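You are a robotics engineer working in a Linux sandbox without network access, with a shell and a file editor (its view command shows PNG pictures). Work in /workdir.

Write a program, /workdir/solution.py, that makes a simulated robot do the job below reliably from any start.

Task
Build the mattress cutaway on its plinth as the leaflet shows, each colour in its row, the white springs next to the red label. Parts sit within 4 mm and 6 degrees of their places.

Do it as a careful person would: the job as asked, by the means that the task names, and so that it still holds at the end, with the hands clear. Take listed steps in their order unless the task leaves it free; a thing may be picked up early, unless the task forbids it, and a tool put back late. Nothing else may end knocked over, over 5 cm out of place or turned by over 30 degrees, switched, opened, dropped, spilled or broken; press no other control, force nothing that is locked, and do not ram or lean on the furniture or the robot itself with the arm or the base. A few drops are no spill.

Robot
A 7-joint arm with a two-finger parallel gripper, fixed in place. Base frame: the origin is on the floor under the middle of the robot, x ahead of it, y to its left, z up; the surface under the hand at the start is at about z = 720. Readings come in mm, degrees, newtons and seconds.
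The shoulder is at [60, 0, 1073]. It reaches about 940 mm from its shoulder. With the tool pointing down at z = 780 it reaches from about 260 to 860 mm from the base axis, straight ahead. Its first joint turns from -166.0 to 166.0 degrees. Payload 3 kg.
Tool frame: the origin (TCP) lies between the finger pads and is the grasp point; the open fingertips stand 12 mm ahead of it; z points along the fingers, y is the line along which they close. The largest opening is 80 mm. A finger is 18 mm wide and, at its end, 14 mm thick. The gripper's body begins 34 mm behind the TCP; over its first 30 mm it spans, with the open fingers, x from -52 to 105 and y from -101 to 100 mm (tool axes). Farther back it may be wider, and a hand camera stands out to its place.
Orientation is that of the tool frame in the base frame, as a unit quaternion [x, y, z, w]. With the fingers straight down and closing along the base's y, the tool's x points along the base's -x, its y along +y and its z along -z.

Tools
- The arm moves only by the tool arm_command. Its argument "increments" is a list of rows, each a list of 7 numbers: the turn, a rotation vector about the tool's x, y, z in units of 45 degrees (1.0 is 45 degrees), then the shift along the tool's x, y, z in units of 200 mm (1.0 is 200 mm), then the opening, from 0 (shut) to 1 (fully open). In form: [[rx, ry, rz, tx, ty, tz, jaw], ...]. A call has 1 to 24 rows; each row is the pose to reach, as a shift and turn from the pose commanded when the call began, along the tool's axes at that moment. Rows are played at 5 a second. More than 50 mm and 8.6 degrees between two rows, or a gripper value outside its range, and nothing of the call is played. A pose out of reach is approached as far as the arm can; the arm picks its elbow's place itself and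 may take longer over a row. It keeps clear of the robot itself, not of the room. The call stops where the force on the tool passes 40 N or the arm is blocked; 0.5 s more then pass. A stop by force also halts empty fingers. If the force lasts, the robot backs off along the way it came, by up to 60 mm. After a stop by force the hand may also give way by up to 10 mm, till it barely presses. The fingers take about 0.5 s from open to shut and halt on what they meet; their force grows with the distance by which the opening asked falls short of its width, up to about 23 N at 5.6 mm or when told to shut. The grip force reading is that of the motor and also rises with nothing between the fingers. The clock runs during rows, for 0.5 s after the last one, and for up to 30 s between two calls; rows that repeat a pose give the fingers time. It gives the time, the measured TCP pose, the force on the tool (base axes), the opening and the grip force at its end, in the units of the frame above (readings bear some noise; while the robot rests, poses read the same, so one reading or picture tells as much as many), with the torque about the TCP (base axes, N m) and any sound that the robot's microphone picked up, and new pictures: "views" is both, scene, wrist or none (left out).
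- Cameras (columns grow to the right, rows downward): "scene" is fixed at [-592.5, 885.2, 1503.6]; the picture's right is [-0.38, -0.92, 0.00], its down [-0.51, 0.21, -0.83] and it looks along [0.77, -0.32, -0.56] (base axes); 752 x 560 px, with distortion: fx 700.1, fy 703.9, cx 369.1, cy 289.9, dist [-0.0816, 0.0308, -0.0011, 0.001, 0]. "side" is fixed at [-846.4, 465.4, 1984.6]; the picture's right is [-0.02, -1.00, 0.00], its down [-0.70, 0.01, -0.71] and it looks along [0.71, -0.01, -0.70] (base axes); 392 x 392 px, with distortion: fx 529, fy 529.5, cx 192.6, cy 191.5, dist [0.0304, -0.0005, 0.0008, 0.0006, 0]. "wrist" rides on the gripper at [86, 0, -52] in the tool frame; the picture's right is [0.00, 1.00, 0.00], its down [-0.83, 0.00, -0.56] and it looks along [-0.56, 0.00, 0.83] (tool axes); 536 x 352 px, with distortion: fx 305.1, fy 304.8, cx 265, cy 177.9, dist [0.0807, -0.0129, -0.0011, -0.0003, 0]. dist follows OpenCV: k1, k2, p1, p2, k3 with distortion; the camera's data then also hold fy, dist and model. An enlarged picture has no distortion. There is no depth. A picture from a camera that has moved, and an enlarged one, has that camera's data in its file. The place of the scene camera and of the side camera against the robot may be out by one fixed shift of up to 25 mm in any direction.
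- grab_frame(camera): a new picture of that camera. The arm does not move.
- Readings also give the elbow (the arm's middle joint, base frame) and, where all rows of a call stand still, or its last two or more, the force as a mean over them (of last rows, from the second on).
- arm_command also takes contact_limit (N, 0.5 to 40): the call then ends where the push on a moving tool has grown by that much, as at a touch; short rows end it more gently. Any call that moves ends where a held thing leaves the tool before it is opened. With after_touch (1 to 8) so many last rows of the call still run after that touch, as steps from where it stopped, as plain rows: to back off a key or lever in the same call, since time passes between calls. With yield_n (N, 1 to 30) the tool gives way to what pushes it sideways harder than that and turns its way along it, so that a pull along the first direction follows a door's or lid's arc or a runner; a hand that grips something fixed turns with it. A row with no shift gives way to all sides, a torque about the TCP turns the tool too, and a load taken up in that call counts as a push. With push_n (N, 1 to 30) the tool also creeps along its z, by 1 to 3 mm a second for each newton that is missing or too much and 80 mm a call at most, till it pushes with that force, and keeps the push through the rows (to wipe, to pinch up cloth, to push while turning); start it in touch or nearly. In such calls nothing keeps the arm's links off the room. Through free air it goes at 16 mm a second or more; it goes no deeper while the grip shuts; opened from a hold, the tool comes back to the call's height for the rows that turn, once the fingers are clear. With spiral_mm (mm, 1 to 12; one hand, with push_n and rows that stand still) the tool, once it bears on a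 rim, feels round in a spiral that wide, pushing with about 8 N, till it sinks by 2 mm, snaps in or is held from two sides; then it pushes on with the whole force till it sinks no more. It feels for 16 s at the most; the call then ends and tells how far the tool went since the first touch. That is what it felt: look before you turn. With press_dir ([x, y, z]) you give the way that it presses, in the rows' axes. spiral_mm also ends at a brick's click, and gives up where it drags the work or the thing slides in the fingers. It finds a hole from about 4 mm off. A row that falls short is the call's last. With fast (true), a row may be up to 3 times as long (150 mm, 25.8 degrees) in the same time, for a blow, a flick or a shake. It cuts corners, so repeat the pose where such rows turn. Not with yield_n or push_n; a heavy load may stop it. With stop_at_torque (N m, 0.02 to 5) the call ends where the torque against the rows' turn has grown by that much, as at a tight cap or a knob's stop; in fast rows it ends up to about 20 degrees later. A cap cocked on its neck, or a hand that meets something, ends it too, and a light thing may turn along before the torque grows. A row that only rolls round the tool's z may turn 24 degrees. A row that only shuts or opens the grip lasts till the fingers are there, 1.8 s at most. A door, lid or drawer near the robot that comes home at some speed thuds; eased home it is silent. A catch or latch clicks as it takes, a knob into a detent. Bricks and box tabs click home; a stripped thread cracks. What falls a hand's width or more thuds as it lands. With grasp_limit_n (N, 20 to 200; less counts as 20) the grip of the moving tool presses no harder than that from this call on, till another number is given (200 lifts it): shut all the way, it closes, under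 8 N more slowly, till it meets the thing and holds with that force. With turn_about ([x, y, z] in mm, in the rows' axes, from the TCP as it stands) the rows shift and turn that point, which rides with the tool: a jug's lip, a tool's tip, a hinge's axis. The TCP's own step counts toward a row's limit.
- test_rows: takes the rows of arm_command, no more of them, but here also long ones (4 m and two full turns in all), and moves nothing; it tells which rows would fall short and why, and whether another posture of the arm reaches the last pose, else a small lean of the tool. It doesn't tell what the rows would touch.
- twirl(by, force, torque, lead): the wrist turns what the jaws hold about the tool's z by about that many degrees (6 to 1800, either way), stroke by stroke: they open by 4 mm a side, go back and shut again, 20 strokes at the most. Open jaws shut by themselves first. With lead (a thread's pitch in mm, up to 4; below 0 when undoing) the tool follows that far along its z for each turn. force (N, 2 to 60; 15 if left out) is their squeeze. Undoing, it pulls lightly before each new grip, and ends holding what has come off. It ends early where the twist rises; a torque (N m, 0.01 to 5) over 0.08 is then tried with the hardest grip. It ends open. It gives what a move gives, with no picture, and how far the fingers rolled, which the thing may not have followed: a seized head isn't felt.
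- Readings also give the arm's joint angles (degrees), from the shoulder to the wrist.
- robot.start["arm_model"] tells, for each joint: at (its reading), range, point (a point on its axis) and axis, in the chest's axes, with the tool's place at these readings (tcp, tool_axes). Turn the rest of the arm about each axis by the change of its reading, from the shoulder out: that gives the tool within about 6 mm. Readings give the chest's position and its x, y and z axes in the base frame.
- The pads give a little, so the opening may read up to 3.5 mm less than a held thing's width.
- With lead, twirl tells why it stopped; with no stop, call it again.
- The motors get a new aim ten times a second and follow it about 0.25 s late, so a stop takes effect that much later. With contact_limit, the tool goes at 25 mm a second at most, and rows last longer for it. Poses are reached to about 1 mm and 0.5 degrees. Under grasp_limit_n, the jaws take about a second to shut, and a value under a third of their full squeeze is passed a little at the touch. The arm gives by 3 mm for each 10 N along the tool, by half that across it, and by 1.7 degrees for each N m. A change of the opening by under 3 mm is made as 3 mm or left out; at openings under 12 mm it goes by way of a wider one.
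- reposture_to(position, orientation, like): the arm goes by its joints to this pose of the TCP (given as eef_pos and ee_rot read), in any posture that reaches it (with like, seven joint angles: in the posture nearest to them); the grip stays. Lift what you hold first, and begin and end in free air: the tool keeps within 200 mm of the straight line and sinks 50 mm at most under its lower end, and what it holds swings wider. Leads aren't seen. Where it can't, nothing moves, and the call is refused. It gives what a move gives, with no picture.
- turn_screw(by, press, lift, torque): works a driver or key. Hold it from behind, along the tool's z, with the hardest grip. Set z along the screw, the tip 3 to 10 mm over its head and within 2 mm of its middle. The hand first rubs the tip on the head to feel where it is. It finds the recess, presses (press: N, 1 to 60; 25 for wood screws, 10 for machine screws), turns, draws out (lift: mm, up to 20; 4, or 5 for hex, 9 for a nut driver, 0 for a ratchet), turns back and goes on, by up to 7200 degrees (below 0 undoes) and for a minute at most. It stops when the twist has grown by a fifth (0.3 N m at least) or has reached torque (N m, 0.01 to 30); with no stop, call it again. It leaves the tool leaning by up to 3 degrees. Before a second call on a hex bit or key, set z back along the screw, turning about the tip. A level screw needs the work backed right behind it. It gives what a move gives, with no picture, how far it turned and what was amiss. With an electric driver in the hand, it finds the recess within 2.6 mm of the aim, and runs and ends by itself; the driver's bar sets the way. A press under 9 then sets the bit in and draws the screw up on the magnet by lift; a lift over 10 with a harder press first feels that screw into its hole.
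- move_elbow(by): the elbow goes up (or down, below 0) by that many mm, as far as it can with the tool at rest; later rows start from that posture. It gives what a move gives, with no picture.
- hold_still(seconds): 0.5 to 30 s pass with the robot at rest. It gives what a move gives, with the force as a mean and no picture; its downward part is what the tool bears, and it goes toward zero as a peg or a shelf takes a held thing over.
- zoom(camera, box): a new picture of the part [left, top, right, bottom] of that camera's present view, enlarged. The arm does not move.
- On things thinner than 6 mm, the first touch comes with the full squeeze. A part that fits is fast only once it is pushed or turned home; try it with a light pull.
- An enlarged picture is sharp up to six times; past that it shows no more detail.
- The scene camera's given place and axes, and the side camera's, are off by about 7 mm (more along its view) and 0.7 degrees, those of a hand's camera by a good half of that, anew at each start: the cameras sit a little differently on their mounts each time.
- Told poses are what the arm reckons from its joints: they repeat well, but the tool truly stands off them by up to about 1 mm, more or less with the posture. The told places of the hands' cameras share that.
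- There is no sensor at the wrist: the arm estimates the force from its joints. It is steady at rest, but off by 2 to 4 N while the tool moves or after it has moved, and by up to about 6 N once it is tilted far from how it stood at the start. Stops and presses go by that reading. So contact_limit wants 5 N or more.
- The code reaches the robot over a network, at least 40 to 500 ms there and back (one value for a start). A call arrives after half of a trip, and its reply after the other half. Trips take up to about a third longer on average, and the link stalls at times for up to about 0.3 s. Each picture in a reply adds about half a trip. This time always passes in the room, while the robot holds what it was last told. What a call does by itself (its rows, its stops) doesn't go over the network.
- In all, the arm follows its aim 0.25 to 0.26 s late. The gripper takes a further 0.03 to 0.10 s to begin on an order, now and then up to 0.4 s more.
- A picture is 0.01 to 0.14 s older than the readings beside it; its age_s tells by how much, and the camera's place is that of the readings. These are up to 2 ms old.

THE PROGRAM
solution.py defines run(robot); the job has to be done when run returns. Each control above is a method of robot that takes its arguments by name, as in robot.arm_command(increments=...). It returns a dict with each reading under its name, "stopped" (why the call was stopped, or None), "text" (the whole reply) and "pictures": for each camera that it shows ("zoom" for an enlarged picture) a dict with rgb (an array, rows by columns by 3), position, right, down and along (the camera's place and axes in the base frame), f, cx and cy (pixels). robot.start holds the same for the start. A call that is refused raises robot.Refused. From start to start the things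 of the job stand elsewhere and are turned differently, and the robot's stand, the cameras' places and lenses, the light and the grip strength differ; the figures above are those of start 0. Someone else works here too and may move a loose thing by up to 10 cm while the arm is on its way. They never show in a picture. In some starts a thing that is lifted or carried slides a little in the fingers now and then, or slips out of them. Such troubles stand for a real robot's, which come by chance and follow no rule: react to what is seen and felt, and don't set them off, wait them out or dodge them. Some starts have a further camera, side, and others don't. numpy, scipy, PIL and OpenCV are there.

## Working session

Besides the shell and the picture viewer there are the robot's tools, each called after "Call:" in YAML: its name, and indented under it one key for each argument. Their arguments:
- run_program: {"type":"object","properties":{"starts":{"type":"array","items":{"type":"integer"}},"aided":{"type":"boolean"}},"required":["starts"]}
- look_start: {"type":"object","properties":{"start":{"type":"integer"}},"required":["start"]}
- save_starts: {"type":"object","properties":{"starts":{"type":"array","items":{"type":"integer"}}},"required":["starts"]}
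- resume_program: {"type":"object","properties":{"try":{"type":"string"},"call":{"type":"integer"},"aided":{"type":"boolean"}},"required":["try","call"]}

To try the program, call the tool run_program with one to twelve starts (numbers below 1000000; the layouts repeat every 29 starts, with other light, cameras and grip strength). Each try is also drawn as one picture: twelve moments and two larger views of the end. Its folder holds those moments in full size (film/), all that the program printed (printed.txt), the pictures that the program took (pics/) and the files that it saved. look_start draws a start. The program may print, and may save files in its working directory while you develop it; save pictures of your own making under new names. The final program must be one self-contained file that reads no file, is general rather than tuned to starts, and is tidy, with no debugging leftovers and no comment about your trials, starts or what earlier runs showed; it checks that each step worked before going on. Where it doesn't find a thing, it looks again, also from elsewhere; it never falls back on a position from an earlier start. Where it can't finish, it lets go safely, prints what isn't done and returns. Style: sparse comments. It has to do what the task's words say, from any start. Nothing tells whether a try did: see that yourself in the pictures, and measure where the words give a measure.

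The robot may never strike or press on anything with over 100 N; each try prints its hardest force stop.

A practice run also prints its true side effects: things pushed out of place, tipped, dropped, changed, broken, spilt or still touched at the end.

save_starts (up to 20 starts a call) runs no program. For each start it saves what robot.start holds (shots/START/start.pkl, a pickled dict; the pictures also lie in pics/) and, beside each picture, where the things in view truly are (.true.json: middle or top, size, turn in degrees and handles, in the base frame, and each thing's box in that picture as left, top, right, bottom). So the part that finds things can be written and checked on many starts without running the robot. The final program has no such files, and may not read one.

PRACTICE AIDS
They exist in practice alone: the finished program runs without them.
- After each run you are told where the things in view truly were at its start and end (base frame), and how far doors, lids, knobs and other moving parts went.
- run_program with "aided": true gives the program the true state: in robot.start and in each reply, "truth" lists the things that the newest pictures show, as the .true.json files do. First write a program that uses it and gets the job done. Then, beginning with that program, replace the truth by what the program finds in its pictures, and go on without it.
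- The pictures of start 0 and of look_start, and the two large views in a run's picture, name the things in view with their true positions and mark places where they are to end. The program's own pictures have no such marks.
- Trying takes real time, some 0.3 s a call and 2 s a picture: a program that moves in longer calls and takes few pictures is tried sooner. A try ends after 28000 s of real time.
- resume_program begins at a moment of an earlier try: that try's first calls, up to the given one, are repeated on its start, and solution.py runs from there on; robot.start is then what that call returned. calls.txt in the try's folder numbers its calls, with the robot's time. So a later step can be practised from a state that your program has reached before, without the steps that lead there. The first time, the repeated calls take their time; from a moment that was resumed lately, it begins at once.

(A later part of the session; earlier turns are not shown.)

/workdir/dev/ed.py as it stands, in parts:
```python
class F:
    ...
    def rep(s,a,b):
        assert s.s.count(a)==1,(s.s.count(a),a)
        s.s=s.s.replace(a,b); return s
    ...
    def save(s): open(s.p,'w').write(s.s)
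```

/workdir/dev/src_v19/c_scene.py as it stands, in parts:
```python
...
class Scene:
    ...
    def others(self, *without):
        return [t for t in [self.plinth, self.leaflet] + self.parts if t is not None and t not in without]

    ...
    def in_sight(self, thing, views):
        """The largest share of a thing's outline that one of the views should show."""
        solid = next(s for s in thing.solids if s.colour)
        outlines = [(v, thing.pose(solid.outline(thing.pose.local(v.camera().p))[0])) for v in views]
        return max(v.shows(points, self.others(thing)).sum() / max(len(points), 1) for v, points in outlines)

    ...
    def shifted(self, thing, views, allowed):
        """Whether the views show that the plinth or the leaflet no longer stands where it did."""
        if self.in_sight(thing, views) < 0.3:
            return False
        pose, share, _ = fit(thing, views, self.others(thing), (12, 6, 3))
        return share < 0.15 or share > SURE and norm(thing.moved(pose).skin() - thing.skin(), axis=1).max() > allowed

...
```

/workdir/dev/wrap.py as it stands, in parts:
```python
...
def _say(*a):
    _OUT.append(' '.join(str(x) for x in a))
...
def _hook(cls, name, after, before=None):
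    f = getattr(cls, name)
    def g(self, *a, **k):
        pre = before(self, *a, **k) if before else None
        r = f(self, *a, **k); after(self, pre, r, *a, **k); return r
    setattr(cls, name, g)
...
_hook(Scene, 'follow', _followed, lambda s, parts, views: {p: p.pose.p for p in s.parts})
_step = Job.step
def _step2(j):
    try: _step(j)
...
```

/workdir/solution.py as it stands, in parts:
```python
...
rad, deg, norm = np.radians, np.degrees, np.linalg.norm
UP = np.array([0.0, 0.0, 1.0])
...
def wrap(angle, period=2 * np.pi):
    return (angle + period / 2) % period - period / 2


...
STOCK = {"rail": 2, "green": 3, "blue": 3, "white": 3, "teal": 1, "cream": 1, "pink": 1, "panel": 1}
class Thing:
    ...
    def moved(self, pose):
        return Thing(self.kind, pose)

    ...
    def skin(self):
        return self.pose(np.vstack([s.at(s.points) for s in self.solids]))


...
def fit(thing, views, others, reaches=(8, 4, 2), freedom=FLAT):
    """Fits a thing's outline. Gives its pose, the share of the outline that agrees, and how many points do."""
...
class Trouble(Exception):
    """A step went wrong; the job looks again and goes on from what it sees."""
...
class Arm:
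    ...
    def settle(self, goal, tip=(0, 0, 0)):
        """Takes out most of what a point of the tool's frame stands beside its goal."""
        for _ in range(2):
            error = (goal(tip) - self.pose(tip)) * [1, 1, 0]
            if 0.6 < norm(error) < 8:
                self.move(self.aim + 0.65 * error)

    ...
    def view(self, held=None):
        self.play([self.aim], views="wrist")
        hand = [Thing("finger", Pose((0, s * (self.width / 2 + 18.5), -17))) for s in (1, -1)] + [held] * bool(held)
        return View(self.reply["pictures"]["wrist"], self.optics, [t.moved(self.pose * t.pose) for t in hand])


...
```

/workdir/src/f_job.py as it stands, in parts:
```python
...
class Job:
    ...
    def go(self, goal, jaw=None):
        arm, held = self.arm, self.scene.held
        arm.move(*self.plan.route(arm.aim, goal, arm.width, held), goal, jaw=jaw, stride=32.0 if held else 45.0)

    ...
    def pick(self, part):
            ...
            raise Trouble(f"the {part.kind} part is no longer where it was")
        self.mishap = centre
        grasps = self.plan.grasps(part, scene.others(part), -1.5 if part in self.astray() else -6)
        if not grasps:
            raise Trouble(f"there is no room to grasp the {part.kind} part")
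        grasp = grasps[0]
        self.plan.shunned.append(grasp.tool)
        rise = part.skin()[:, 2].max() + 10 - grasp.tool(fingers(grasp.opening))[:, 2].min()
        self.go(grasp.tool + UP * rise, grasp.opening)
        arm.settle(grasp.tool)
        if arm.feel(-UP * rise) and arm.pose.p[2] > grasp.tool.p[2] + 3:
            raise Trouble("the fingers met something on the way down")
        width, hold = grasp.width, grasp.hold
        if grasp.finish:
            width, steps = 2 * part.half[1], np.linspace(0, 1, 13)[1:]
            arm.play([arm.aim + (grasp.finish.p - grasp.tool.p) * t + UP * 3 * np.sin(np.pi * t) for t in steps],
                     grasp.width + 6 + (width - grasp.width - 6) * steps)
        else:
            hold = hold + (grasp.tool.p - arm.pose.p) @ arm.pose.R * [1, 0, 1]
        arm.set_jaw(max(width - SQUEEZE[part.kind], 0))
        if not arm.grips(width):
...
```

View /workdir/dev/a.png

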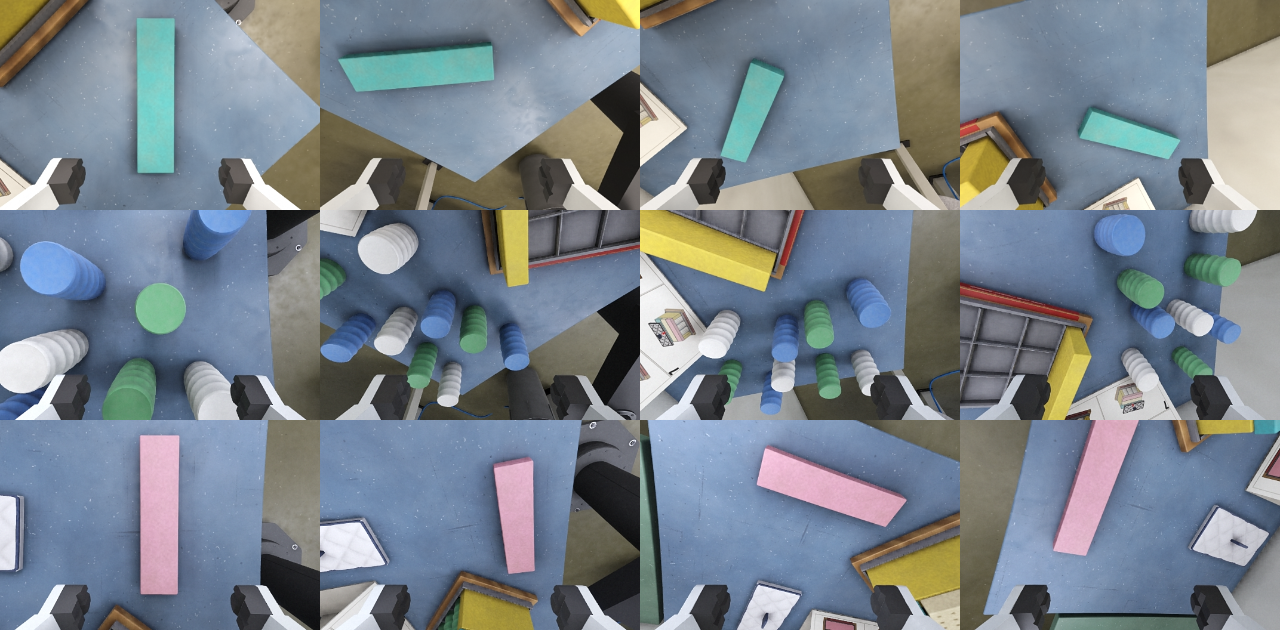

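```bash
cd /workdir; cp solution.py dev/solution_033.py; cp -r src dev/src_v20; cd dev; python3 - <<'E'
from ed import F
f=F('src/f_job.py')
f.rep('''        self.go(grasp.tool + UP * rise, grasp.opening)
        arm.settle(grasp.tool)
''','''        self.go(grasp.tool + UP * rise, grasp.opening)
        if scene.shifted(part, [arm.view()], 7):
            raise Trouble(f"the {part.kind} part has just been moved")
        arm.settle(grasp.tool)
''')
f.save()
f=F('src/c_scene.py')
f.rep('"""Whether the views show that the plinth or the leaflet no longer stands where it did."""','"""Whether the views show that a thing no longer stands where it did."""')
f.save()
f=F('dev/wrap.py')
f.rep('''_step = Job.step
''','''def _shifted(s, pre, r, thing, views, allowed):
    if thing.kind in STOCK:
        pose, share, n = fit(thing, views, s.others(thing), (12, 6, 3))
        _say('pick-check c%d' % (len(_LOG) - 1), thing.kind, 'sight %.2f share %.2f n %d shift %.1f' % (s.in_sight(thing, views), share, n, norm(thing.moved(pose).skin() - thing.skin(), axis=1).max()), r)
_hook(Scene, 'shifted', _shifted)
_step = Job.step
''')
f.save()
E
cd ..; dev/build.sh wrap
```

```text
1588 solution.py
```

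Call:
run_program:
  starts: [293,294,295,296,297,298,299,300,301,302]
  aided: true

```text
start 293: the program ran to its end; ended at 1762 s after 712 calls; force stops 2, the hardest at 40 N; side effects: none; picture: runs/034_start293/film.png
truly, at the start (base frame, mm): sample plinth middle [453.0, 297.0, 736.0], turned 29.0 degrees; pocket spring middle [415.0, 606.0, 762.0], turned -11.0 degrees; pocket spring middle [338.0, 669.0, 762.0], turned -22.0 degrees; pocket spring middle [555.0, 514.0, 762.0], turned 1.0 degrees; pocket spring middle [321.0, 490.0, 762.0], turned 124.0 degrees; pocket spring middle [488.0, 603.0, 762.0], turned -106.0 degrees; pocket spring middle [473.0, 518.0, 762.0], turned 135.0 degrees; pocket spring middle [575.0, 616.0, 762.0], turned 70.0 degrees; pocket spring middle [313.0, 590.0, 762.0], turned 22.0 degrees; pocket spring middle [436.0, 699.0, 762.0], turned 68.0 degrees; foam edge rail middle [454.0, -216.0, 762.0], turned 31.0 degrees; foam edge rail middle [615.0, -225.0, 762.0], turned 97.0 degrees; foam strip middle [390.0, 27.0, 731.0], turned -89.0 degrees; foam strip middle [505.0, 21.0, 731.0], turned -75.0 degrees; foam strip middle [311.0, -18.0, 731.0], turned -90.0 degrees; quilted top panel middle [694.0, -51.0, 738.0], turned -108.0 degrees
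truly, at the end (base frame, mm): sample plinth middle [453.0, 297.0, 736.0], turned 28.0 degrees; pocket spring middle [479.0, 249.0, 784.0], turned -96.0 degrees; pocket spring middle [430.0, 223.0, 784.0], turned -175.0 degrees; pocket spring middle [525.0, 276.0, 784.0], turned 25.0 degrees; pocket spring middle [501.0, 323.0, 784.0], turned 53.0 degrees; pocket spring middle [474.0, 371.0, 784.0], turned 60.0 degrees; pocket spring middle [427.0, 345.0, 784.0], turned -95.0 degrees; pocket spring middle [379.0, 318.0, 784.0], turned 51.0 degrees; foam edge rail middle [538.0, 344.0, 785.0], turned -152.0 degrees; foam edge rail middle [367.0, 252.0, 785.0], turned -152.0 degrees; foam strip middle [478.0, 250.0, 838.0], turned -152.0 degrees; foam strip middle [452.0, 297.0, 838.0], turned -152.0 degrees; foam strip middle [426.0, 345.0, 838.0], turned -151.0 degrees; quilted top panel middle [440.0, 322.0, 868.0], turned -152.0 degrees; mattress cutaway leaflet middle [748.0, 310.0, 853.0], turned -90.0 degrees
The cutaway is built.
calls 713 robot s 1761 cpu 148

start 294: the program ran to its end; ended at 1676 s after 602 calls; force stops 0; side effects: none; picture: runs/034_start294/film.png
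truly, at the start (base frame, mm): sample plinth middle [393.0, 412.0, 736.0], turned 131.0 degrees; pocket spring middle [146.0, 568.0, 762.0], turned -81.0 degrees; pocket spring middle [-17.0, 557.0, 762.0], turned 9.0 degrees; pocket spring middle [274.0, 570.0, 762.0], turned 47.0 degrees; pocket spring middle [135.0, 385.0, 762.0], turned 180.0 degrees; pocket spring middle [229.0, 766.0, 762.0], turned 175.0 degrees; pocket spring middle [187.0, 473.0, 762.0], turned 171.0 degrees; pocket spring middle [229.0, 637.0, 762.0], turned -115.0 degrees; pocket spring middle [83.0, 463.0, 762.0], turned 71.0 degrees; pocket spring middle [88.0, 625.0, 762.0], turned -29.0 degrees; foam edge rail middle [625.0, -26.0, 762.0], turned 66.0 degrees; foam edge rail middle [720.0, 135.0, 762.0], turned -43.0 degrees; foam strip middle [509.0, 162.0, 731.0], turned -45.0 degrees; foam strip middle [785.0, 119.0, 731.0], turned -136.0 degrees; foam strip middle [409.0, 96.0, 731.0], turned -42.0 degrees; quilted top panel middle [653.0, 280.0, 738.0], turned -7.0 degrees
truly, at the end (base frame, mm): sample plinth middle [393.0, 412.0, 736.0], turned 131.0 degrees; pocket spring middle [388.0, 337.0, 784.0], turned -78.0 degrees; pocket spring middle [317.0, 419.0, 784.0], turned 100.0 degrees; pocket spring middle [351.0, 377.0, 784.0], turned 30.0 degrees; foam edge rail middle [331.0, 486.0, 784.0], turned 131.0 degrees; foam edge rail middle [456.0, 340.0, 784.0], turned -49.0 degrees; foam strip middle [435.0, 447.0, 838.0], turned -49.0 degrees; foam strip middle [394.0, 413.0, 838.0], turned -49.0 degrees; foam strip middle [353.0, 377.0, 838.0], turned -49.0 degrees; quilted top panel middle [373.0, 395.0, 867.0], turned 131.0 degrees; mattress cutaway leaflet middle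 [505.0, 618.0, 853.0], turned -45.0 degrees
The cutaway is built.
calls 603 robot s 1673 cpu 143

start 295: the program ran to its end; ended at 1409 s after 501 calls; force stops 0; side effects: none; picture: runs/034_start295/film.png
truly, at the start (base frame, mm): sample plinth middle [490.0, 299.0, 736.0], turned -156.0 degrees; pocket spring middle [249.0, 503.0, 762.0], turned -81.0 degrees; pocket spring middle [141.0, 525.0, 762.0], turned 66.0 degrees; pocket spring middle [453.0, 510.0, 762.0], turned -141.0 degrees; pocket spring middle [257.0, 325.0, 762.0], turned 136.0 degrees; pocket spring middle [291.0, 669.0, 762.0], turned -8.0 degrees; pocket spring middle [298.0, 416.0, 762.0], turned -21.0 degrees; pocket spring middle [345.0, 575.0, 762.0], turned -157.0 degrees; pocket spring middle [199.0, 433.0, 762.0], turned 107.0 degrees; pocket spring middle [201.0, 595.0, 762.0], turned -68.0 degrees; foam edge rail middle [763.0, -85.0, 762.0], turned -81.0 degrees; foam edge rail middle [914.0, 97.0, 762.0], turned -54.0 degrees; foam strip middle [643.0, 65.0, 731.0], turned -66.0 degrees; foam strip middle [739.0, 136.0, 731.0], turned -41.0 degrees; foam strip middle [564.0, -11.0, 731.0], turned -47.0 degrees; quilted top panel middle [875.0, 239.0, 738.0], turned -145.0 degrees
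truly, at the end (base frame, mm): sample plinth middle [490.0, 299.0, 736.0], turned -156.0 degrees; pocket spring middle [518.0, 369.0, 784.0], turned 152.0 degrees; pocket spring middle [468.0, 347.0, 784.0], turned -19.0 degrees; pocket spring middle [420.0, 326.0, 784.0], turned -179.0 degrees; pocket spring middle [563.0, 271.0, 784.0], turned 139.0 degrees; pocket spring middle [464.0, 228.0, 784.0], turned 52.0 degrees; pocket spring middle [512.0, 250.0, 784.0], turned -58.0 degrees; foam edge rail middle [577.0, 339.0, 784.0], turned 24.0 degrees; foam edge rail middle [402.0, 261.0, 784.0], turned 24.0 degrees; foam strip middle [469.0, 349.0, 838.0], turned -156.0 degrees; foam strip middle [490.0, 299.0, 838.0], turned -156.0 degrees; foam strip middle [512.0, 249.0, 838.0], turned -156.0 degrees; quilted top panel middle [502.0, 274.0, 867.0], turned -156.0 degrees; mattress cutaway leaflet middle [662.0, 532.0, 853.0], turned -46.0 degrees
The cutaway is built.
calls 502 robot s 1407 cpu 102

start 296: the program ran to its end; ended at 1085 s after 461 calls; force stops 0; side effects: none; picture: runs/034_start296/film.png
truly, at the start (base frame, mm): sample plinth middle [333.0, 369.0, 736.0], turned -138.0 degrees; pocket spring middle [112.0, 640.0, 762.0], turned -38.0 degrees; pocket spring middle [44.0, 605.0, 762.0], turned 34.0 degrees; pocket spring middle [277.0, 551.0, 762.0], turned -83.0 degrees; pocket spring middle [92.0, 501.0, 762.0], turned 2.0 degrees; pocket spring middle [168.0, 839.0, 762.0], turned -97.0 degrees; pocket spring middle [178.0, 577.0, 762.0], turned 34.0 degrees; pocket spring middle [160.0, 707.0, 762.0], turned -103.0 degrees; pocket spring middle [-15.0, 553.0, 762.0], turned 153.0 degrees; pocket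 spring middle [95.0, 778.0, 762.0], turned 152.0 degrees; foam edge rail middle [605.0, 48.0, 762.0], turned 121.0 degrees; foam edge rail middle [734.0, 146.0, 762.0], turned -166.0 degrees; foam strip middle [507.0, 184.0, 731.0], turned -45.0 degrees; foam strip middle [587.0, 298.0, 731.0], turned -73.0 degrees; foam strip middle [445.0, 117.0, 731.0], turned -48.0 degrees; quilted top panel middle [686.0, 440.0, 738.0], turned -54.0 degrees
truly, at the end (base frame, mm): sample plinth middle [333.0, 369.0, 736.0], turned -138.0 degrees; pocket spring middle [409.0, 366.0, 784.0], turned -160.0 degrees; pocket spring middle [328.0, 293.0, 784.0], turned 42.0 degrees; pocket spring middle [369.0, 329.0, 784.0], turned 88.0 degrees; foam edge rail middle [402.0, 434.0, 784.0], turned -137.0 degrees; foam edge rail middle [261.0, 305.0, 784.0], turned -138.0 degrees; foam strip middle [296.0, 408.0, 838.0], turned -138.0 degrees; foam strip middle [332.0, 369.0, 838.0], turned -138.0 degrees; foam strip middle [368.0, 329.0, 838.0], turned -138.0 degrees; quilted top panel middle [350.0, 349.0, 867.0], turned -138.0 degrees
The cutaway is built.
calls 462 robot s 1084 cpu 92

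start 297: the program ran to its end; ended at 863 s after 374 calls; force stops 0; side effects: none; picture: runs/034_start297/film.png
truly, at the start (base frame, mm): sample plinth middle [351.0, 413.0, 736.0], turned -46.0 degrees; pocket spring middle [144.0, 596.0, 762.0], turned -62.0 degrees; pocket spring middle [-13.0, 584.0, 762.0], turned 167.0 degrees; pocket spring middle [259.0, 633.0, 762.0], turned 5.0 degrees; pocket spring middle [131.0, 423.0, 762.0], turned 38.0 degrees; pocket spring middle [147.0, 775.0, 762.0], turned -176.0 degrees; pocket spring middle [188.0, 491.0, 762.0], turned -140.0 degrees; pocket spring middle [184.0, 678.0, 762.0], turned 33.0 degrees; pocket spring middle [75.0, 531.0, 762.0], turned -153.0 degrees; pocket spring middle [14.0, 674.0, 762.0], turned 137.0 degrees; foam edge rail middle [603.0, 33.0, 762.0], turned -69.0 degrees; foam edge rail middle [807.0, 205.0, 762.0], turned 1.0 degrees; foam strip middle [498.0, 202.0, 731.0], turned -45.0 degrees; foam strip middle [567.0, 262.0, 731.0], turned -33.0 degrees; foam strip middle [449.0, 122.0, 731.0], turned -39.0 degrees; quilted top panel middle [653.0, 345.0, 738.0], turned -44.0 degrees
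truly, at the end (base frame, mm): sample plinth middle [351.0, 413.0, 736.0], turned -46.0 degrees; pocket spring middle [312.0, 376.0, 784.0], turned -68.0 degrees; pocket spring middle [275.0, 415.0, 784.0], turned 118.0 degrees; pocket spring middle [348.0, 336.0, 784.0], turned 71.0 degrees; foam edge rail middle [284.0, 482.0, 784.0], turned -46.0 degrees; foam edge rail middle [418.0, 344.0, 784.0], turned -46.0 degrees; foam strip middle [311.0, 376.0, 838.0], turned -46.0 degrees; foam strip middle [351.0, 413.0, 838.0], turned -46.0 degrees; foam strip middle [390.0, 450.0, 838.0], turned -46.0 degrees; quilted top panel middle [370.0, 432.0, 867.0], turned -46.0 degrees; mattress cutaway leaflet middle [480.0, 665.0, 853.0], turned -50.0 degrees
The cutaway is built.
calls 375 robot s 862 cpu 75

start 298: the program ran to its end; ended at 1121 s after 453 calls; force stops 0; side effects: none; picture: runs/034_start298/film.png
truly, at the start (base frame, mm): sample plinth middle [422.0, 375.0, 736.0], turned -135.0 degrees; pocket spring middle [214.0, 586.0, 762.0], turned -53.0 degrees; pocket spring middle [71.0, 582.0, 762.0], turned -155.0 degrees; pocket spring middle [366.0, 574.0, 762.0], turned 128.0 degrees; pocket spring middle [209.0, 434.0, 762.0], turned 158.0 degrees; pocket spring middle [149.0, 739.0, 762.0], turned -145.0 degrees; pocket spring middle [307.0, 613.0, 762.0], turned -132.0 degrees; pocket spring middle [234.0, 711.0, 762.0], turned -173.0 degrees; pocket spring middle [279.0, 503.0, 762.0], turned -139.0 degrees; pocket spring middle [88.0, 677.0, 762.0], turned -161.0 degrees; foam edge rail middle [667.0, 64.0, 762.0], turned 156.0 degrees; foam edge rail middle [810.0, 132.0, 762.0], turned -167.0 degrees; foam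 strip middle [570.0, 208.0, 731.0], turned -48.0 degrees; foam strip middle [658.0, 290.0, 731.0], turned -61.0 degrees; foam strip middle [507.0, 141.0, 731.0], turned -40.0 degrees; quilted top panel middle [788.0, 421.0, 738.0], turned 121.0 degrees
truly, at the end (base frame, mm): sample plinth middle [422.0, 375.0, 736.0], turned -135.0 degrees; pocket spring middle [419.0, 451.0, 784.0], turned 16.0 degrees; pocket spring middle [383.0, 412.0, 784.0], turned -74.0 degrees; pocket spring middle [345.0, 373.0, 784.0], turned 113.0 degrees; pocket spring middle [461.0, 338.0, 784.0], turned -172.0 degrees; pocket spring middle [499.0, 376.0, 784.0], turned 177.0 degrees; pocket spring middle [424.0, 299.0, 784.0], turned 119.0 degrees; foam edge rail middle [489.0, 444.0, 784.0], turned -135.0 degrees; foam edge rail middle [354.0, 307.0, 784.0], turned -135.0 degrees; foam strip middle [384.0, 413.0, 838.0], turned -134.0 degrees; foam strip middle [423.0, 375.0, 838.0], turned -134.0 degrees; foam strip middle [461.0, 337.0, 838.0], turned -134.0 degrees; quilted top panel middle [443.0, 355.0, 867.0], turned -134.0 degrees
The cutaway is built.
calls 454 robot s 1119 cpu 73

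start 299: the program ran to its end; ended at 1090 s after 395 calls; force stops 2, the hardest at 40 N; side effects: none; picture: runs/034_start299/film.png
truly, at the start (base frame, mm): sample plinth middle [491.0, 172.0, 736.0], turned 178.0 degrees; pocket spring middle [517.0, 547.0, 762.0], turned -87.0 degrees; pocket spring middle [372.0, 625.0, 762.0], turned 136.0 degrees; pocket spring middle [595.0, 417.0, 762.0], turned 106.0 degrees; pocket spring middle [399.0, 369.0, 762.0], turned -99.0 degrees; pocket spring middle [618.0, 611.0, 762.0], turned 84.0 degrees; pocket spring middle [515.0, 407.0, 762.0], turned -86.0 degrees; pocket spring middle [587.0, 494.0, 762.0], turned 109.0 degrees; pocket spring middle [388.0, 515.0, 762.0], turned 40.0 degrees; pocket spring middle [471.0, 668.0, 762.0], turned 67.0 degrees; foam edge rail middle [423.0, -237.0, 762.0], turned -97.0 degrees; foam edge rail middle [682.0, -183.0, 762.0], turned -110.0 degrees; foam strip middle [445.0, -59.0, 731.0], turned -90.0 degrees; foam strip middle [535.0, -68.0, 731.0], turned -101.0 degrees; foam strip middle [354.0, -58.0, 731.0], turned 98.0 degrees; quilted top panel middle [747.0, -42.0, 738.0], turned 8.0 degrees
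truly, at the end (base frame, mm): sample plinth middle [491.0, 172.0, 736.0], turned 178.0 degrees; pocket spring middle [494.0, 226.0, 784.0], turned -91.0 degrees; pocket spring middle [440.0, 228.0, 784.0], turned 66.0 degrees; pocket spring middle [547.0, 224.0, 784.0], turned 162.0 degrees; foam edge rail middle [587.0, 168.0, 784.0], turned -3.0 degrees; foam edge rail middle [396.0, 175.0, 784.0], turned -3.0 degrees; foam strip middle [494.0, 227.0, 838.0], turned 178.0 degrees; foam strip middle [492.0, 171.0, 838.0], turned 178.0 degrees; foam strip middle [489.0, 117.0, 838.0], turned -2.0 degrees; quilted top panel middle [490.0, 145.0, 867.0], turned -2.0 degrees; mattress cutaway leaflet middle [776.0, 267.0, 853.0], turned -93.0 degrees
The cutaway is built.
calls 396 robot s 1088 cpu 67

start 300: the program ran to its end; ended at 1544 s after 606 calls; force stops 0; side effects: none; picture: runs/034_start300/film.png
truly, at the start (base frame, mm): sample plinth middle [394.0, 389.0, 736.0], turned 52.0 degrees; pocket spring middle [107.0, 597.0, 762.0], turned -29.0 degrees; pocket spring middle [-21.0, 585.0, 762.0], turned -104.0 degrees; pocket spring middle [327.0, 571.0, 762.0], turned 102.0 degrees; pocket spring middle [142.0, 470.0, 762.0], turned -153.0 degrees; pocket spring middle [122.0, 759.0, 762.0], turned 119.0 degrees; pocket spring middle [213.0, 529.0, 762.0], turned -60.0 degrees; pocket spring middle [291.0, 739.0, 762.0], turned -105.0 degrees; pocket spring middle [55.0, 515.0, 762.0], turned -77.0 degrees; pocket spring middle [189.0, 654.0, 762.0], turned -111.0 degrees; foam edge rail middle [599.0, 22.0, 762.0], turned 139.0 degrees; foam edge rail middle [798.0, 158.0, 762.0], turned -74.0 degrees; foam strip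 middle [528.0, 161.0, 731.0], turned -44.0 degrees; foam strip middle [618.0, 229.0, 731.0], turned -33.0 degrees; foam strip middle [455.0, 103.0, 731.0], turned -48.0 degrees; quilted top panel middle [749.0, 368.0, 738.0], turned 29.0 degrees
truly, at the end (base frame, mm): sample plinth middle [394.0, 389.0, 736.0], turned 52.0 degrees; pocket spring middle [404.0, 313.0, 784.0], turned -147.0 degrees; pocket spring middle [469.0, 399.0, 784.0], turned 177.0 degrees; pocket spring middle [437.0, 355.0, 784.0], turned 77.0 degrees; pocket spring middle [351.0, 422.0, 784.0], turned 126.0 degrees; pocket spring middle [318.0, 378.0, 784.0], turned -143.0 degrees; pocket spring middle [383.0, 465.0, 784.0], turned -143.0 degrees; foam edge rail middle [334.0, 313.0, 784.0], turned -128.0 degrees; foam edge rail middle [451.0, 465.0, 784.0], turned 53.0 degrees; foam strip middle [436.0, 354.0, 838.0], turned -127.0 degrees; foam strip middle [394.0, 388.0, 838.0], turned -127.0 degrees; foam strip middle [350.0, 421.0, 838.0], turned -127.0 degrees; quilted top panel middle [372.0, 405.0, 867.0], turned 52.0 degrees; mattress cutaway leaflet middle [562.0, 626.0, 853.0], turned -43.0 degrees
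The cutaway is built.
calls 607 robot s 1543 cpu 122

start 301: the program ran to its end; ended at 566 s after 222 calls; force stops 0; side effects: none; picture: runs/034_start301/film.png
truly, at the start (base frame, mm): sample plinth middle [439.0, 419.0, 736.0], turned -133.0 degrees; pocket spring middle [183.0, 628.0, 762.0], turned -132.0 degrees; pocket spring middle [4.0, 581.0, 762.0], turned -168.0 degrees; pocket spring middle [307.0, 608.0, 762.0], turned 32.0 degrees; pocket spring middle [213.0, 442.0, 762.0], turned 150.0 degrees; pocket spring middle [164.0, 792.0, 762.0], turned -20.0 degrees; pocket spring middle [259.0, 539.0, 762.0], turned -126.0 degrees; pocket spring middle [267.0, 708.0, 762.0], turned 7.0 degrees; pocket spring middle [127.0, 533.0, 762.0], turned 45.0 degrees; pocket spring middle [81.0, 651.0, 762.0], turned -19.0 degrees; foam edge rail middle [670.0, 28.0, 762.0], turned -54.0 degrees; foam edge rail middle [863.0, 201.0, 762.0], turned -31.0 degrees; foam strip middle [557.0, 198.0, 731.0], turned -41.0 degrees; foam strip middle [666.0, 237.0, 731.0], turned -32.0 degrees; foam strip middle [485.0, 140.0, 731.0], turned -48.0 degrees; quilted top panel middle [809.0, 369.0, 738.0], turned -159.0 degrees
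truly, at the end (base frame, mm): sample plinth middle [439.0, 419.0, 736.0], turned -133.0 degrees; pocket spring middle [183.0, 628.0, 762.0], turned -132.0 degrees; pocket spring middle [4.0, 581.0, 762.0], turned -168.0 degrees; pocket spring middle [307.0, 608.0, 762.0], turned 32.0 degrees; pocket spring middle [213.0, 442.0, 762.0], turned 150.0 degrees; pocket spring middle [164.0, 792.0, 762.0], turned -20.0 degrees; pocket spring middle [259.0, 539.0, 762.0], turned -126.0 degrees; pocket spring middle [267.0, 708.0, 762.0], turned 7.0 degrees; pocket spring middle [127.0, 533.0, 762.0], turned 45.0 degrees; pocket spring middle [81.0, 651.0, 762.0], turned -19.0 degrees; foam edge rail middle [504.0, 489.0, 784.0], turned 47.0 degrees; foam edge rail middle [372.0, 350.0, 784.0], turned 47.0 degrees; foam strip middle [557.0, 198.0, 731.0], turned -41.0 degrees; foam strip middle [666.0, 237.0, 731.0], turned -32.0 degrees; foam strip middle [485.0, 140.0, 731.0], turned -48.0 degrees; quilted top panel middle [809.0, 369.0, 738.0], turned -159.0 degrees
Not done: green, green, green, blue, blue, blue, white, white, white, teal, cream, pink, panel.
calls 223 robot s 565 cpu 58

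start 302: the program ran to its end; ended at 597 s after 217 calls; force stops 0; side effects: none; picture: runs/034_start302/film.png
truly, at the start (base frame, mm): sample plinth middle [402.0, 415.0, 736.0], turned 41.0 degrees; pocket spring middle [160.0, 624.0, 762.0], turned 148.0 degrees; pocket spring middle [6.0, 599.0, 762.0], turned -113.0 degrees; pocket spring middle [318.0, 631.0, 762.0], turned -155.0 degrees; pocket spring middle [151.0, 419.0, 762.0], turned 76.0 degrees; pocket spring middle [191.0, 694.0, 762.0], turned -144.0 degrees; pocket spring middle [238.0, 582.0, 762.0], turned -47.0 degrees; pocket spring middle [231.0, 761.0, 762.0], turned -92.0 degrees; pocket spring middle [207.0, 508.0, 762.0], turned 92.0 degrees; pocket spring middle [55.0, 523.0, 762.0], turned 112.0 degrees; foam edge rail middle [643.0, 63.0, 762.0], turned -39.0 degrees; foam edge rail middle [797.0, 209.0, 762.0], turned 140.0 degrees; foam strip middle [535.0, 173.0, 731.0], turned -42.0 degrees; foam strip middle [591.0, 225.0, 731.0], turned -45.0 degrees; foam strip middle [464.0, 118.0, 731.0], turned -43.0 degrees; quilted top panel middle [668.0, 302.0, 738.0], turned -45.0 degrees
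truly, at the end (base frame, mm): sample plinth middle [402.0, 415.0, 736.0], turned 41.0 degrees; pocket spring middle [160.0, 624.0, 762.0], turned 148.0 degrees; pocket spring middle [6.0, 599.0, 762.0], turned -113.0 degrees; pocket spring middle [318.0, 631.0, 762.0], turned -155.0 degrees; pocket spring middle [151.0, 419.0, 762.0], turned 76.0 degrees; pocket spring middle [191.0, 694.0, 762.0], turned -144.0 degrees; pocket spring middle [238.0, 582.0, 762.0], turned -47.0 degrees; pocket spring middle [231.0, 761.0, 762.0], turned -92.0 degrees; pocket spring middle [207.0, 508.0, 762.0], turned 92.0 degrees; pocket spring middle [55.0, 523.0, 762.0], turned 112.0 degrees; foam edge rail middle [331.0, 351.0, 784.0], turned 41.0 degrees; foam edge rail middle [475.0, 478.0, 784.0], turned -139.0 degrees; foam strip middle [535.0, 173.0, 731.0], turned -42.0 degrees; foam strip middle [591.0, 225.0, 731.0], turned -45.0 degrees; foam strip middle [464.0, 118.0, 731.0], turned -43.0 degrees; quilted top panel middle [668.0, 302.0, 738.0], turned -45.0 degrees
Not done: green, green, green, blue, blue, blue, white, white, white, teal, cream, pink, panel.
calls 218 robot s 595 cpu 65
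```

```bash
cd /workdir && ls dev | head -80 && md5sum dev/solution_033.py solution.py && diff -r src dev/src_v20; grep pick-check runs/034_*/dev.txt | awk '{print}' | grep -v "None$" | head -40
```

```text
a.jpg
a.png
b.jpg
build.sh
col.py
coldata.pkl
coldata.py
core.py
e1.py
e2.py
e3.py
e4.py
ed.py
ends.py
ev.py
fk.py
geo.py
inject.py
inject_body.py
lab.py
lay.pkl
lay.py
lib0.py
m0.jpg
m12.jpg
m18.jpg
m24.jpg
m30.jpg
m6.jpg
meas.py
mkinj.py
mont.py
rec.py
rp.py
sheet.png
sheet.py
show.py
solution_033.py
src_v14
src_v16
src_v17
src_v18
src_v19
src_v20
stats.py
sum.sh
t1.py
t10.py
t11.py
t12.py
t13.py
t14.py
t15.py
t16.py
t17.py
t18.py
t19.py
t2.py
t20.py
t21.py
t22.py
t23.py
t24.py
t25.py
t26.py
t27.py
t28.py
t29.py
t3.py
t30.py
t31.py
t32.py
t33.py
t34.py
t35.py
t36.py
t37.py
t38.py
t4.py
t40.py
468329e12e12fb4458561ba1477f30b7  dev/solution_033.py
87aaec2d717cd27ee3435f2ec5a5abf2  solution.py
diff -r src/c_scene.py dev/src_v20/c_scene.py
188c188
<         """Whether the views show that a thing no longer stands where it did."""
---
>         """Whether the views show that the plinth or the leaflet no longer stands where it did."""
diff -r src/f_job.py dev/src_v20/f_job.py
216,217d215
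<         if scene.shifted(part, [arm.view()], 7):
<             raise Trouble(f"the {part.kind} part has just been moved")
runs/034_start293/dev.txt:pick-check c39 rail sight 0.84 share 0.94 n 84 shift 1.8 False
runs/034_start293/dev.txt:pick-check c55 rail sight 0.82 share 0.95 n 86 shift 1.8 False
runs/034_start293/dev.txt:pick-check c73 green sight 1.00 share 0.94 n 66 shift 12.1 True
runs/034_start293/dev.txt:pick-check c86 green sight 1.00 share 0.99 n 69 shift 12.0 True
runs/034_start293/dev.txt:pick-check c99 green sight 1.00 share 0.97 n 68 shift 11.3 True
runs/034_start293/dev.txt:pick-check c113 green sight 1.00 share 0.97 n 68 shift 11.9 True
runs/034_start293/dev.txt:pick-check c126 green sight 1.00 share 1.00 n 70 shift 12.3 True
runs/034_start293/dev.txt:pick-check c138 green sight 1.00 share 1.00 n 70 shift 11.7 True
runs/034_start293/dev.txt:pick-check c154 green sight 1.00 share 0.99 n 69 shift 12.2 True
runs/034_start293/dev.txt:pick-check c168 green sight 1.00 share 0.93 n 65 shift 4.6 False
runs/034_start293/dev.txt:pick-check c186 green sight 1.00 share 0.90 n 63 shift 4.9 False
runs/034_start293/dev.txt:pick-check c201 green sight 1.00 share 1.00 n 70 shift 11.8 True
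runs/034_start293/dev.txt:pick-check c215 green sight 1.00 share 1.00 n 70 shift 3.9 False
runs/034_start293/dev.txt:pick-check c232 blue sight 1.00 share 0.99 n 69 shift 12.4 True
runs/034_start293/dev.txt:pick-check c243 blue sight 1.00 share 0.86 n 60 shift 12.2 True
runs/034_start293/dev.txt:pick-check c256 blue sight 1.00 share 0.97 n 68 shift 3.1 False
runs/034_start293/dev.txt:pick-check c274 blue sight 1.00 share 0.94 n 66 shift 3.4 False
runs/034_start293/dev.txt:pick-check c295 blue sight 1.00 share 0.93 n 65 shift 12.7 True
runs/034_start293/dev.txt:pick-check c309 blue sight 1.00 share 0.86 n 60 shift 12.2 True
runs/034_start293/dev.txt:pick-check c321 blue sight 1.00 share 0.99 n 69 shift 11.8 True
runs/034_start293/dev.txt:pick-check c334 blue sight 1.00 share 0.93 n 65 shift 13.0 True
runs/034_start293/dev.txt:pick-check c347 blue sight 1.00 share 1.00 n 70 shift 13.6 True
runs/034_start293/dev.txt:pick-check c362 blue sight 1.00 share 0.90 n 63 shift 5.3 False
runs/034_start293/dev.txt:pick-check c378 white sight 1.00 share 1.00 n 70 shift 11.6 True
runs/034_start293/dev.txt:pick-check c392 white sight 1.00 share 0.94 n 66 shift 14.4 True
runs/034_start293/dev.txt:pick-check c406 white sight 1.00 share 0.86 n 60 shift 14.6 True
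runs/034_start293/dev.txt:pick-check c420 white sight 1.00 share 0.96 n 67 shift 2.9 False
runs/034_start293/dev.txt:pick-check c436 white sight 1.00 share 0.89 n 62 shift 13.7 True
runs/034_start293/dev.txt:pick-check c449 white sight 1.00 share 1.00 n 70 shift 11.9 True
runs/034_start293/dev.txt:pick-check c463 white sight 1.00 share 0.80 n 56 shift 14.0 True
runs/034_start293/dev.txt:pick-check c476 white sight 1.00 share 0.97 n 68 shift 6.2 False
runs/034_start293/dev.txt:pick-check c492 white sight 1.00 share 1.00 n 70 shift 12.5 True
runs/034_start293/dev.txt:pick-check c506 white sight 1.00 share 0.89 n 62 shift 10.9 True
runs/034_start293/dev.txt:pick-check c519 white sight 1.00 share 0.80 n 56 shift 11.3 True
runs/034_start293/dev.txt:pick-check c533 white sight 1.00 share 1.00 n 70 shift 12.1 True
runs/034_start293/dev.txt:pick-check c547 white sight 1.00 share 0.86 n 60 shift 10.8 True
runs/034_start293/dev.txt:pick-check c559 white sight 1.00 share 1.00 n 70 shift 12.2 True
runs/034_start293/dev.txt:pick-check c573 white sight 1.00 share 0.99 n 69 shift 2.8 False
runs/034_start293/dev.txt:pick-check c598 teal sight 0.52 share 1.00 n 56 shift 0.4 False
runs/034_start293/dev.txt:pick-check c638 cream sight 0.50 share 1.00 n 54 shift 0.4 False
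```

```bash
cd /workdir && cat dev/build.sh && cat dev/meas.py && cat dev/ends.py && cat dev/sum.sh
```

```text
#!/bin/bash
cd /workdir; cat src/[a-y]_*.py > solution.py
for f in "$@"; do cat dev/$f.py >> solution.py; done
python3 -c "import ast;ast.parse(open('/workdir/solution.py').read())" && wc -l solution.py
import sys,numpy as np
# line: start px py pyaw | 9 springs xy (white, blue, green) | rails xy yaw x2 | pink cream teal xy yaw | panel xy yaw
for l in sys.stdin:
    v=[float(x) for x in l.replace('|',' ').split()]
    if not v: continue
    s,px,py,a=v[:4]; S=np.array(v[4:22]).reshape(9,2); B=np.array(v[22:]).reshape(6,3)
    def loc(p,a): c,n=np.cos(np.radians(a)),np.sin(np.radians(a)); d=p-[px,py]; return np.c_[d@[c,n],d@[-n,c]]
    if loc(S[:3],a)[:,1].mean()>0: a+=180
    q=loc(S,a); want=np.c_[np.round(q[:,0]/54)*54,np.repeat([-54,0,54],3)]; assert len({tuple(w) for w in want})==9
    e=np.linalg.norm(q-want,axis=1); b=loc(B[:,:2],a)
    f=np.linalg.norm(b-np.c_[[96*np.sign(b[0,0]),-96*np.sign(b[0,0]),0,0,0,0],[0,0,-54,0,54,27]],axis=1); t=np.abs((B[:,2]-a+90)%180-90)
    print(int(s),'springs %.1f rails %.1f strips %.1f panel %.1f turn %d'%(e.max(),f[:2].max(),f[2:5].max(),f[5],t.max()),'OK' if max(e.max(),f.max())<4 and t.max()<6 else 'FAIL')
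import sys,glob
from PIL import Image, ImageDraw
import numpy as np, cv2
ds=sorted(glob.glob(f'/workdir/runs/{sys.argv[1]}_*')); S=Image.new('RGB',(4*360,3*236))
for i,d in enumerate(ds):
    fs=sorted(glob.glob(d+'/pics/*_wrist.png'))[-4:]
    def red(f):
        a=cv2.cvtColor(cv2.imread(f),cv2.COLOR_BGR2LAB).astype(int); return ((a[...,1]>158)&(a[...,2]>143)).sum()
    im=Image.open(max(fs,key=red)).resize((360,236)); ImageDraw.Draw(im).text((4,4),d[-3:],fill='yellow'); S.paste(im,(i%4*360,i//4*236))
S.save('/workdir/dev/sheet.png')
#!/bin/bash
cd /workdir; for d in runs/$1_*; do echo "== $d"; grep -v "^pick\|put c.*gap \[[-0-9.]*\] \|insp c.*t0 $\|plinth c.*[0-9]  true-model\|STOP.*held thing left" $d/dev.txt | cut -c1-170 | head -${2:-16}; done
```

```bash
cd /workdir && grep -h pick-check runs/034_*/dev.txt | awk '{k=$3; s=$7; n[k]++; if(!(k in mn)||s<mn[k])mn[k]=s; if(!(k in ms)||$5<ms[k])ms[k]=$5} END{for(k in n)print k,n[k],"min share",mn[k],"min sight",ms[k]}'; grep pick-check runs/034_*/dev.txt | awk '$7<0.7'; sed -n 170,215p src/c_scene.py; sed -n 170,260p src/f_job.py
```

```text
cream 8 min share 1.00 min sight 0.50
white 51 min share 0.80 min sight 1.00
rail 20 min share 0.94 min sight 0.49
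panel 8 min share 0.77 min sight 0.34
pink 8 min share 1.00 min sight 0.48
teal 8 min share 1.00 min sight 0.47
blue 71 min share 0.81 min sight 0.84
green 81 min share 0.90 min sight 0.59
            pose, share, count = wider if wider[1] > share + 0.1 else (pose, share, count)
        if share > SURE and count > 20:
            thing.pose = pose
        return share if count > 20 else min(share, SURE)

    def juts(self, strip, views):
        """Whether a strip's colour shows beside the outline that it should keep to."""
        rim = strip.top_rim()
        points = strip.pose(rim + np.sign(rim) * (np.abs(rim) > 0.98 * strip.half) * [6, 5.3, 0])
        others = [p for p in self.parts if p.kind != strip.kind]
        for view in views:
            behind = points + (points - view.camera().p) * 0.3
            seen = view.shows(points, others, 0) & view.shows(behind, [strip], 3)
            if (view.glance(strip.colour, points)[0][seen] > 0.6).sum() > 7:
                return True
        return False

    def shifted(self, thing, views, allowed):
        """Whether the views show that a thing no longer stands where it did."""
        if self.in_sight(thing, views) < 0.3:
            return False
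        pose, share, _ = fit(thing, views, self.others(thing), (12, 6, 3))
        return share < 0.15 or share > SURE and norm(thing.moved(pose).skin() - thing.skin(), axis=1).max() > allowed

    def candidates(self, kind, views, rest=UPRIGHT, base=TABLE, beyond=10):
        """Unknown things of a kind that the views show resting this way on a surface at height base."""
        probe = Thing(kind, Pose())
        spots = self.spots(base + np.abs(rest[2]) @ probe.half, 5 if kind in SPRINGS else 7, beyond)
        around = [28 * unit(a) for a in rad([0, 90, 180, 270])] if kind == "panel" else [UP]
        spots = spots[np.mean([strength(views, probe.colour, spots + a)[0] for a in around], 0) > 0.45]
        gaps = np.min([thing.distance(spots) for thing in self.others()], 0)
        spots = spots[(gaps > 5) & ((base == TABLE) | (gaps < probe.half.max() + 10))]
        spots = spots[self.leaflet.solids[0].distance(self.leaflet.pose.local(spots) * [1, 1, 0]) > 0]
        yaws = [0.0] if kind in SPRINGS and rest is UPRIGHT else rad(np.arange(0, 180, 6))
        found = []
        for score, pose in scan(kind, views, spots, rest, yaws, [probe.colour])[:STOCK[kind] + 2]:
            pose, share, count = fit(probe.moved(pose), views, self.others(), (9, 5, 3))
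            if count > 15:
                found.append((score + share, probe.moved(pose)))
        return found

    def fits_in(self, thing):
        return all(t.distance(thing.skin()).min() > (-13 if t is self.plinth else -6) for t in self.others())

    def find_parts(self, views, unseen=()):
        """Adds the parts that the views show and the scene lacks, or that have come from an unseen place nearby."""
        self.check_fixtures(views)
        fine = [3.6 if i < FIRST_STRIP else 2.2 if tries < 3 else 3.4 for i, tries in enumerate(self.tries)]
        plain = all([scene.refit(p, views) > SURE and self.sits(i, fine[i]) for i, p in self.uppermost(views).items()])
        if not plain or self.jolted or len(self.placed) >= FIRST_STRIP:
            views += self.look_round((centre + plinth.pose.p) / 2, 310)
            self.check_fixtures(views)
            self.track_plinth(views)
            self.jolted = False
            for index, part in self.uppermost(views).items():
                if scene.refit(part, views) <= SURE:
                    scene.parts.remove(self.placed.pop(index))
                    self.mishap = centre
                elif not self.sits(index, fine[index]):
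                    if part.kind in STRIPS and self.nudge(index):
                        return
                    if index == PANEL or self.worth_retaking(index):
                        del self.placed[index]
            beneath = [self.place(i) for i in self.placed if i >= FIRST_STRIP and self.covered(i)]
            if self.tries[PANEL] < 3 and any(scene.juts(strip, views) for strip in beneath):
                del self.placed[PANEL]
        self.inspected = True

    # ------------------------------------------------------------ handling

    def pick(self, part):
        arm, scene, centre = self.arm, self.scene, part.pose.p
        self.unwind()
        grasps = self.plan.grasps(part, scene.others(part))
        distance, spin = 150 + part.half[0] + 20 * (part.half[2] > 20), stance(grasps[0].tool if grasps else arm.aim)[0]
        views = [self.look(centre, distance, spin)]
        if scene.refit(part, views) < 0.7:
            views.append(self.look(centre, distance + 50, spin, SIGHT))
        self.check_fixtures(views)
        if part not in scene.follow(self.loose(), views):
            if part in scene.parts:
                scene.parts.remove(part)
            self.mishap = centre if scene.lacks(part.kind) else None
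            raise Trouble(f"the {part.kind} part is no longer where it was")
        self.mishap = centre
        grasps = self.plan.grasps(part, scene.others(part), -1.5 if part in self.astray() else -6)
        if not grasps:
            raise Trouble(f"there is no room to grasp the {part.kind} part")
        grasp = grasps[0]
        self.plan.shunned.append(grasp.tool)
        rise = part.skin()[:, 2].max() + 10 - grasp.tool(fingers(grasp.opening))[:, 2].min()
        self.go(grasp.tool + UP * rise, grasp.opening)
        if scene.shifted(part, [arm.view()], 7):
            raise Trouble(f"the {part.kind} part has just been moved")
        arm.settle(grasp.tool)
        if arm.feel(-UP * rise) and arm.pose.p[2] > grasp.tool.p[2] + 3:
            raise Trouble("the fingers met something on the way down")
        width, hold = grasp.width, grasp.hold
        if grasp.finish:
            width, steps = 2 * part.half[1], np.linspace(0, 1, 13)[1:]
            arm.play([arm.aim + (grasp.finish.p - grasp.tool.p) * t + UP * 3 * np.sin(np.pi * t) for t in steps],
                     grasp.width + 6 + (width - grasp.width - 6) * steps)
        else:
            hold = hold + (grasp.tool.p - arm.pose.p) @ arm.pose.R * [1, 0, 1]
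        arm.set_jaw(max(width - SQUEEZE[part.kind], 0))
        if not arm.grips(width):
            arm.set_jaw(grasp.opening)
            raise Trouble(f"the fingers did not close on the {part.kind} part")
        self.plan.shunned.pop()
        self.inspected = part not in self.astray()
        scene.parts.remove(part)
        scene.held, self.origin = part.moved(hold), part.moved(grasp.tool * grasp.hold)
        self.grip_width, self.carries, self.mishap = width, 0, None

    def release_opening(self):
        return min(self.grip_width + (5 if self.scene.held.kind in SPRINGS else 12), 80)

    def setting(self, target, things=()):
        scene = self.scene
        return self.plan.setting(target, scene.held.pose, self.release_opening(), scene.others() + list(things))

    def put(self, target):
        arm, held = self.arm, self.scene.held
        tool, cost = self.setting(target)
        if not np.isfinite(cost):
            raise Trouble(f"there is no room to set the {held.kind} part down")
        self.go(tool + UP * (95 if held.half[2] > 20 else 35))
        self.check_fixtures([arm.view(held)])
        if not arm.grips(self.grip_width):
            raise Trouble(f"the {held.kind} part has slipped out")
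        self.seat(tool, target)
        arm.set_jaw(self.release_opening())
        self.scene.parts.append(target)
        self.scene.held = None

    def lower(self, tool, careful):
        """Lowers the held part toward a tool pose, the last stretch slowly; gives how far above it the hand stopped."""
```

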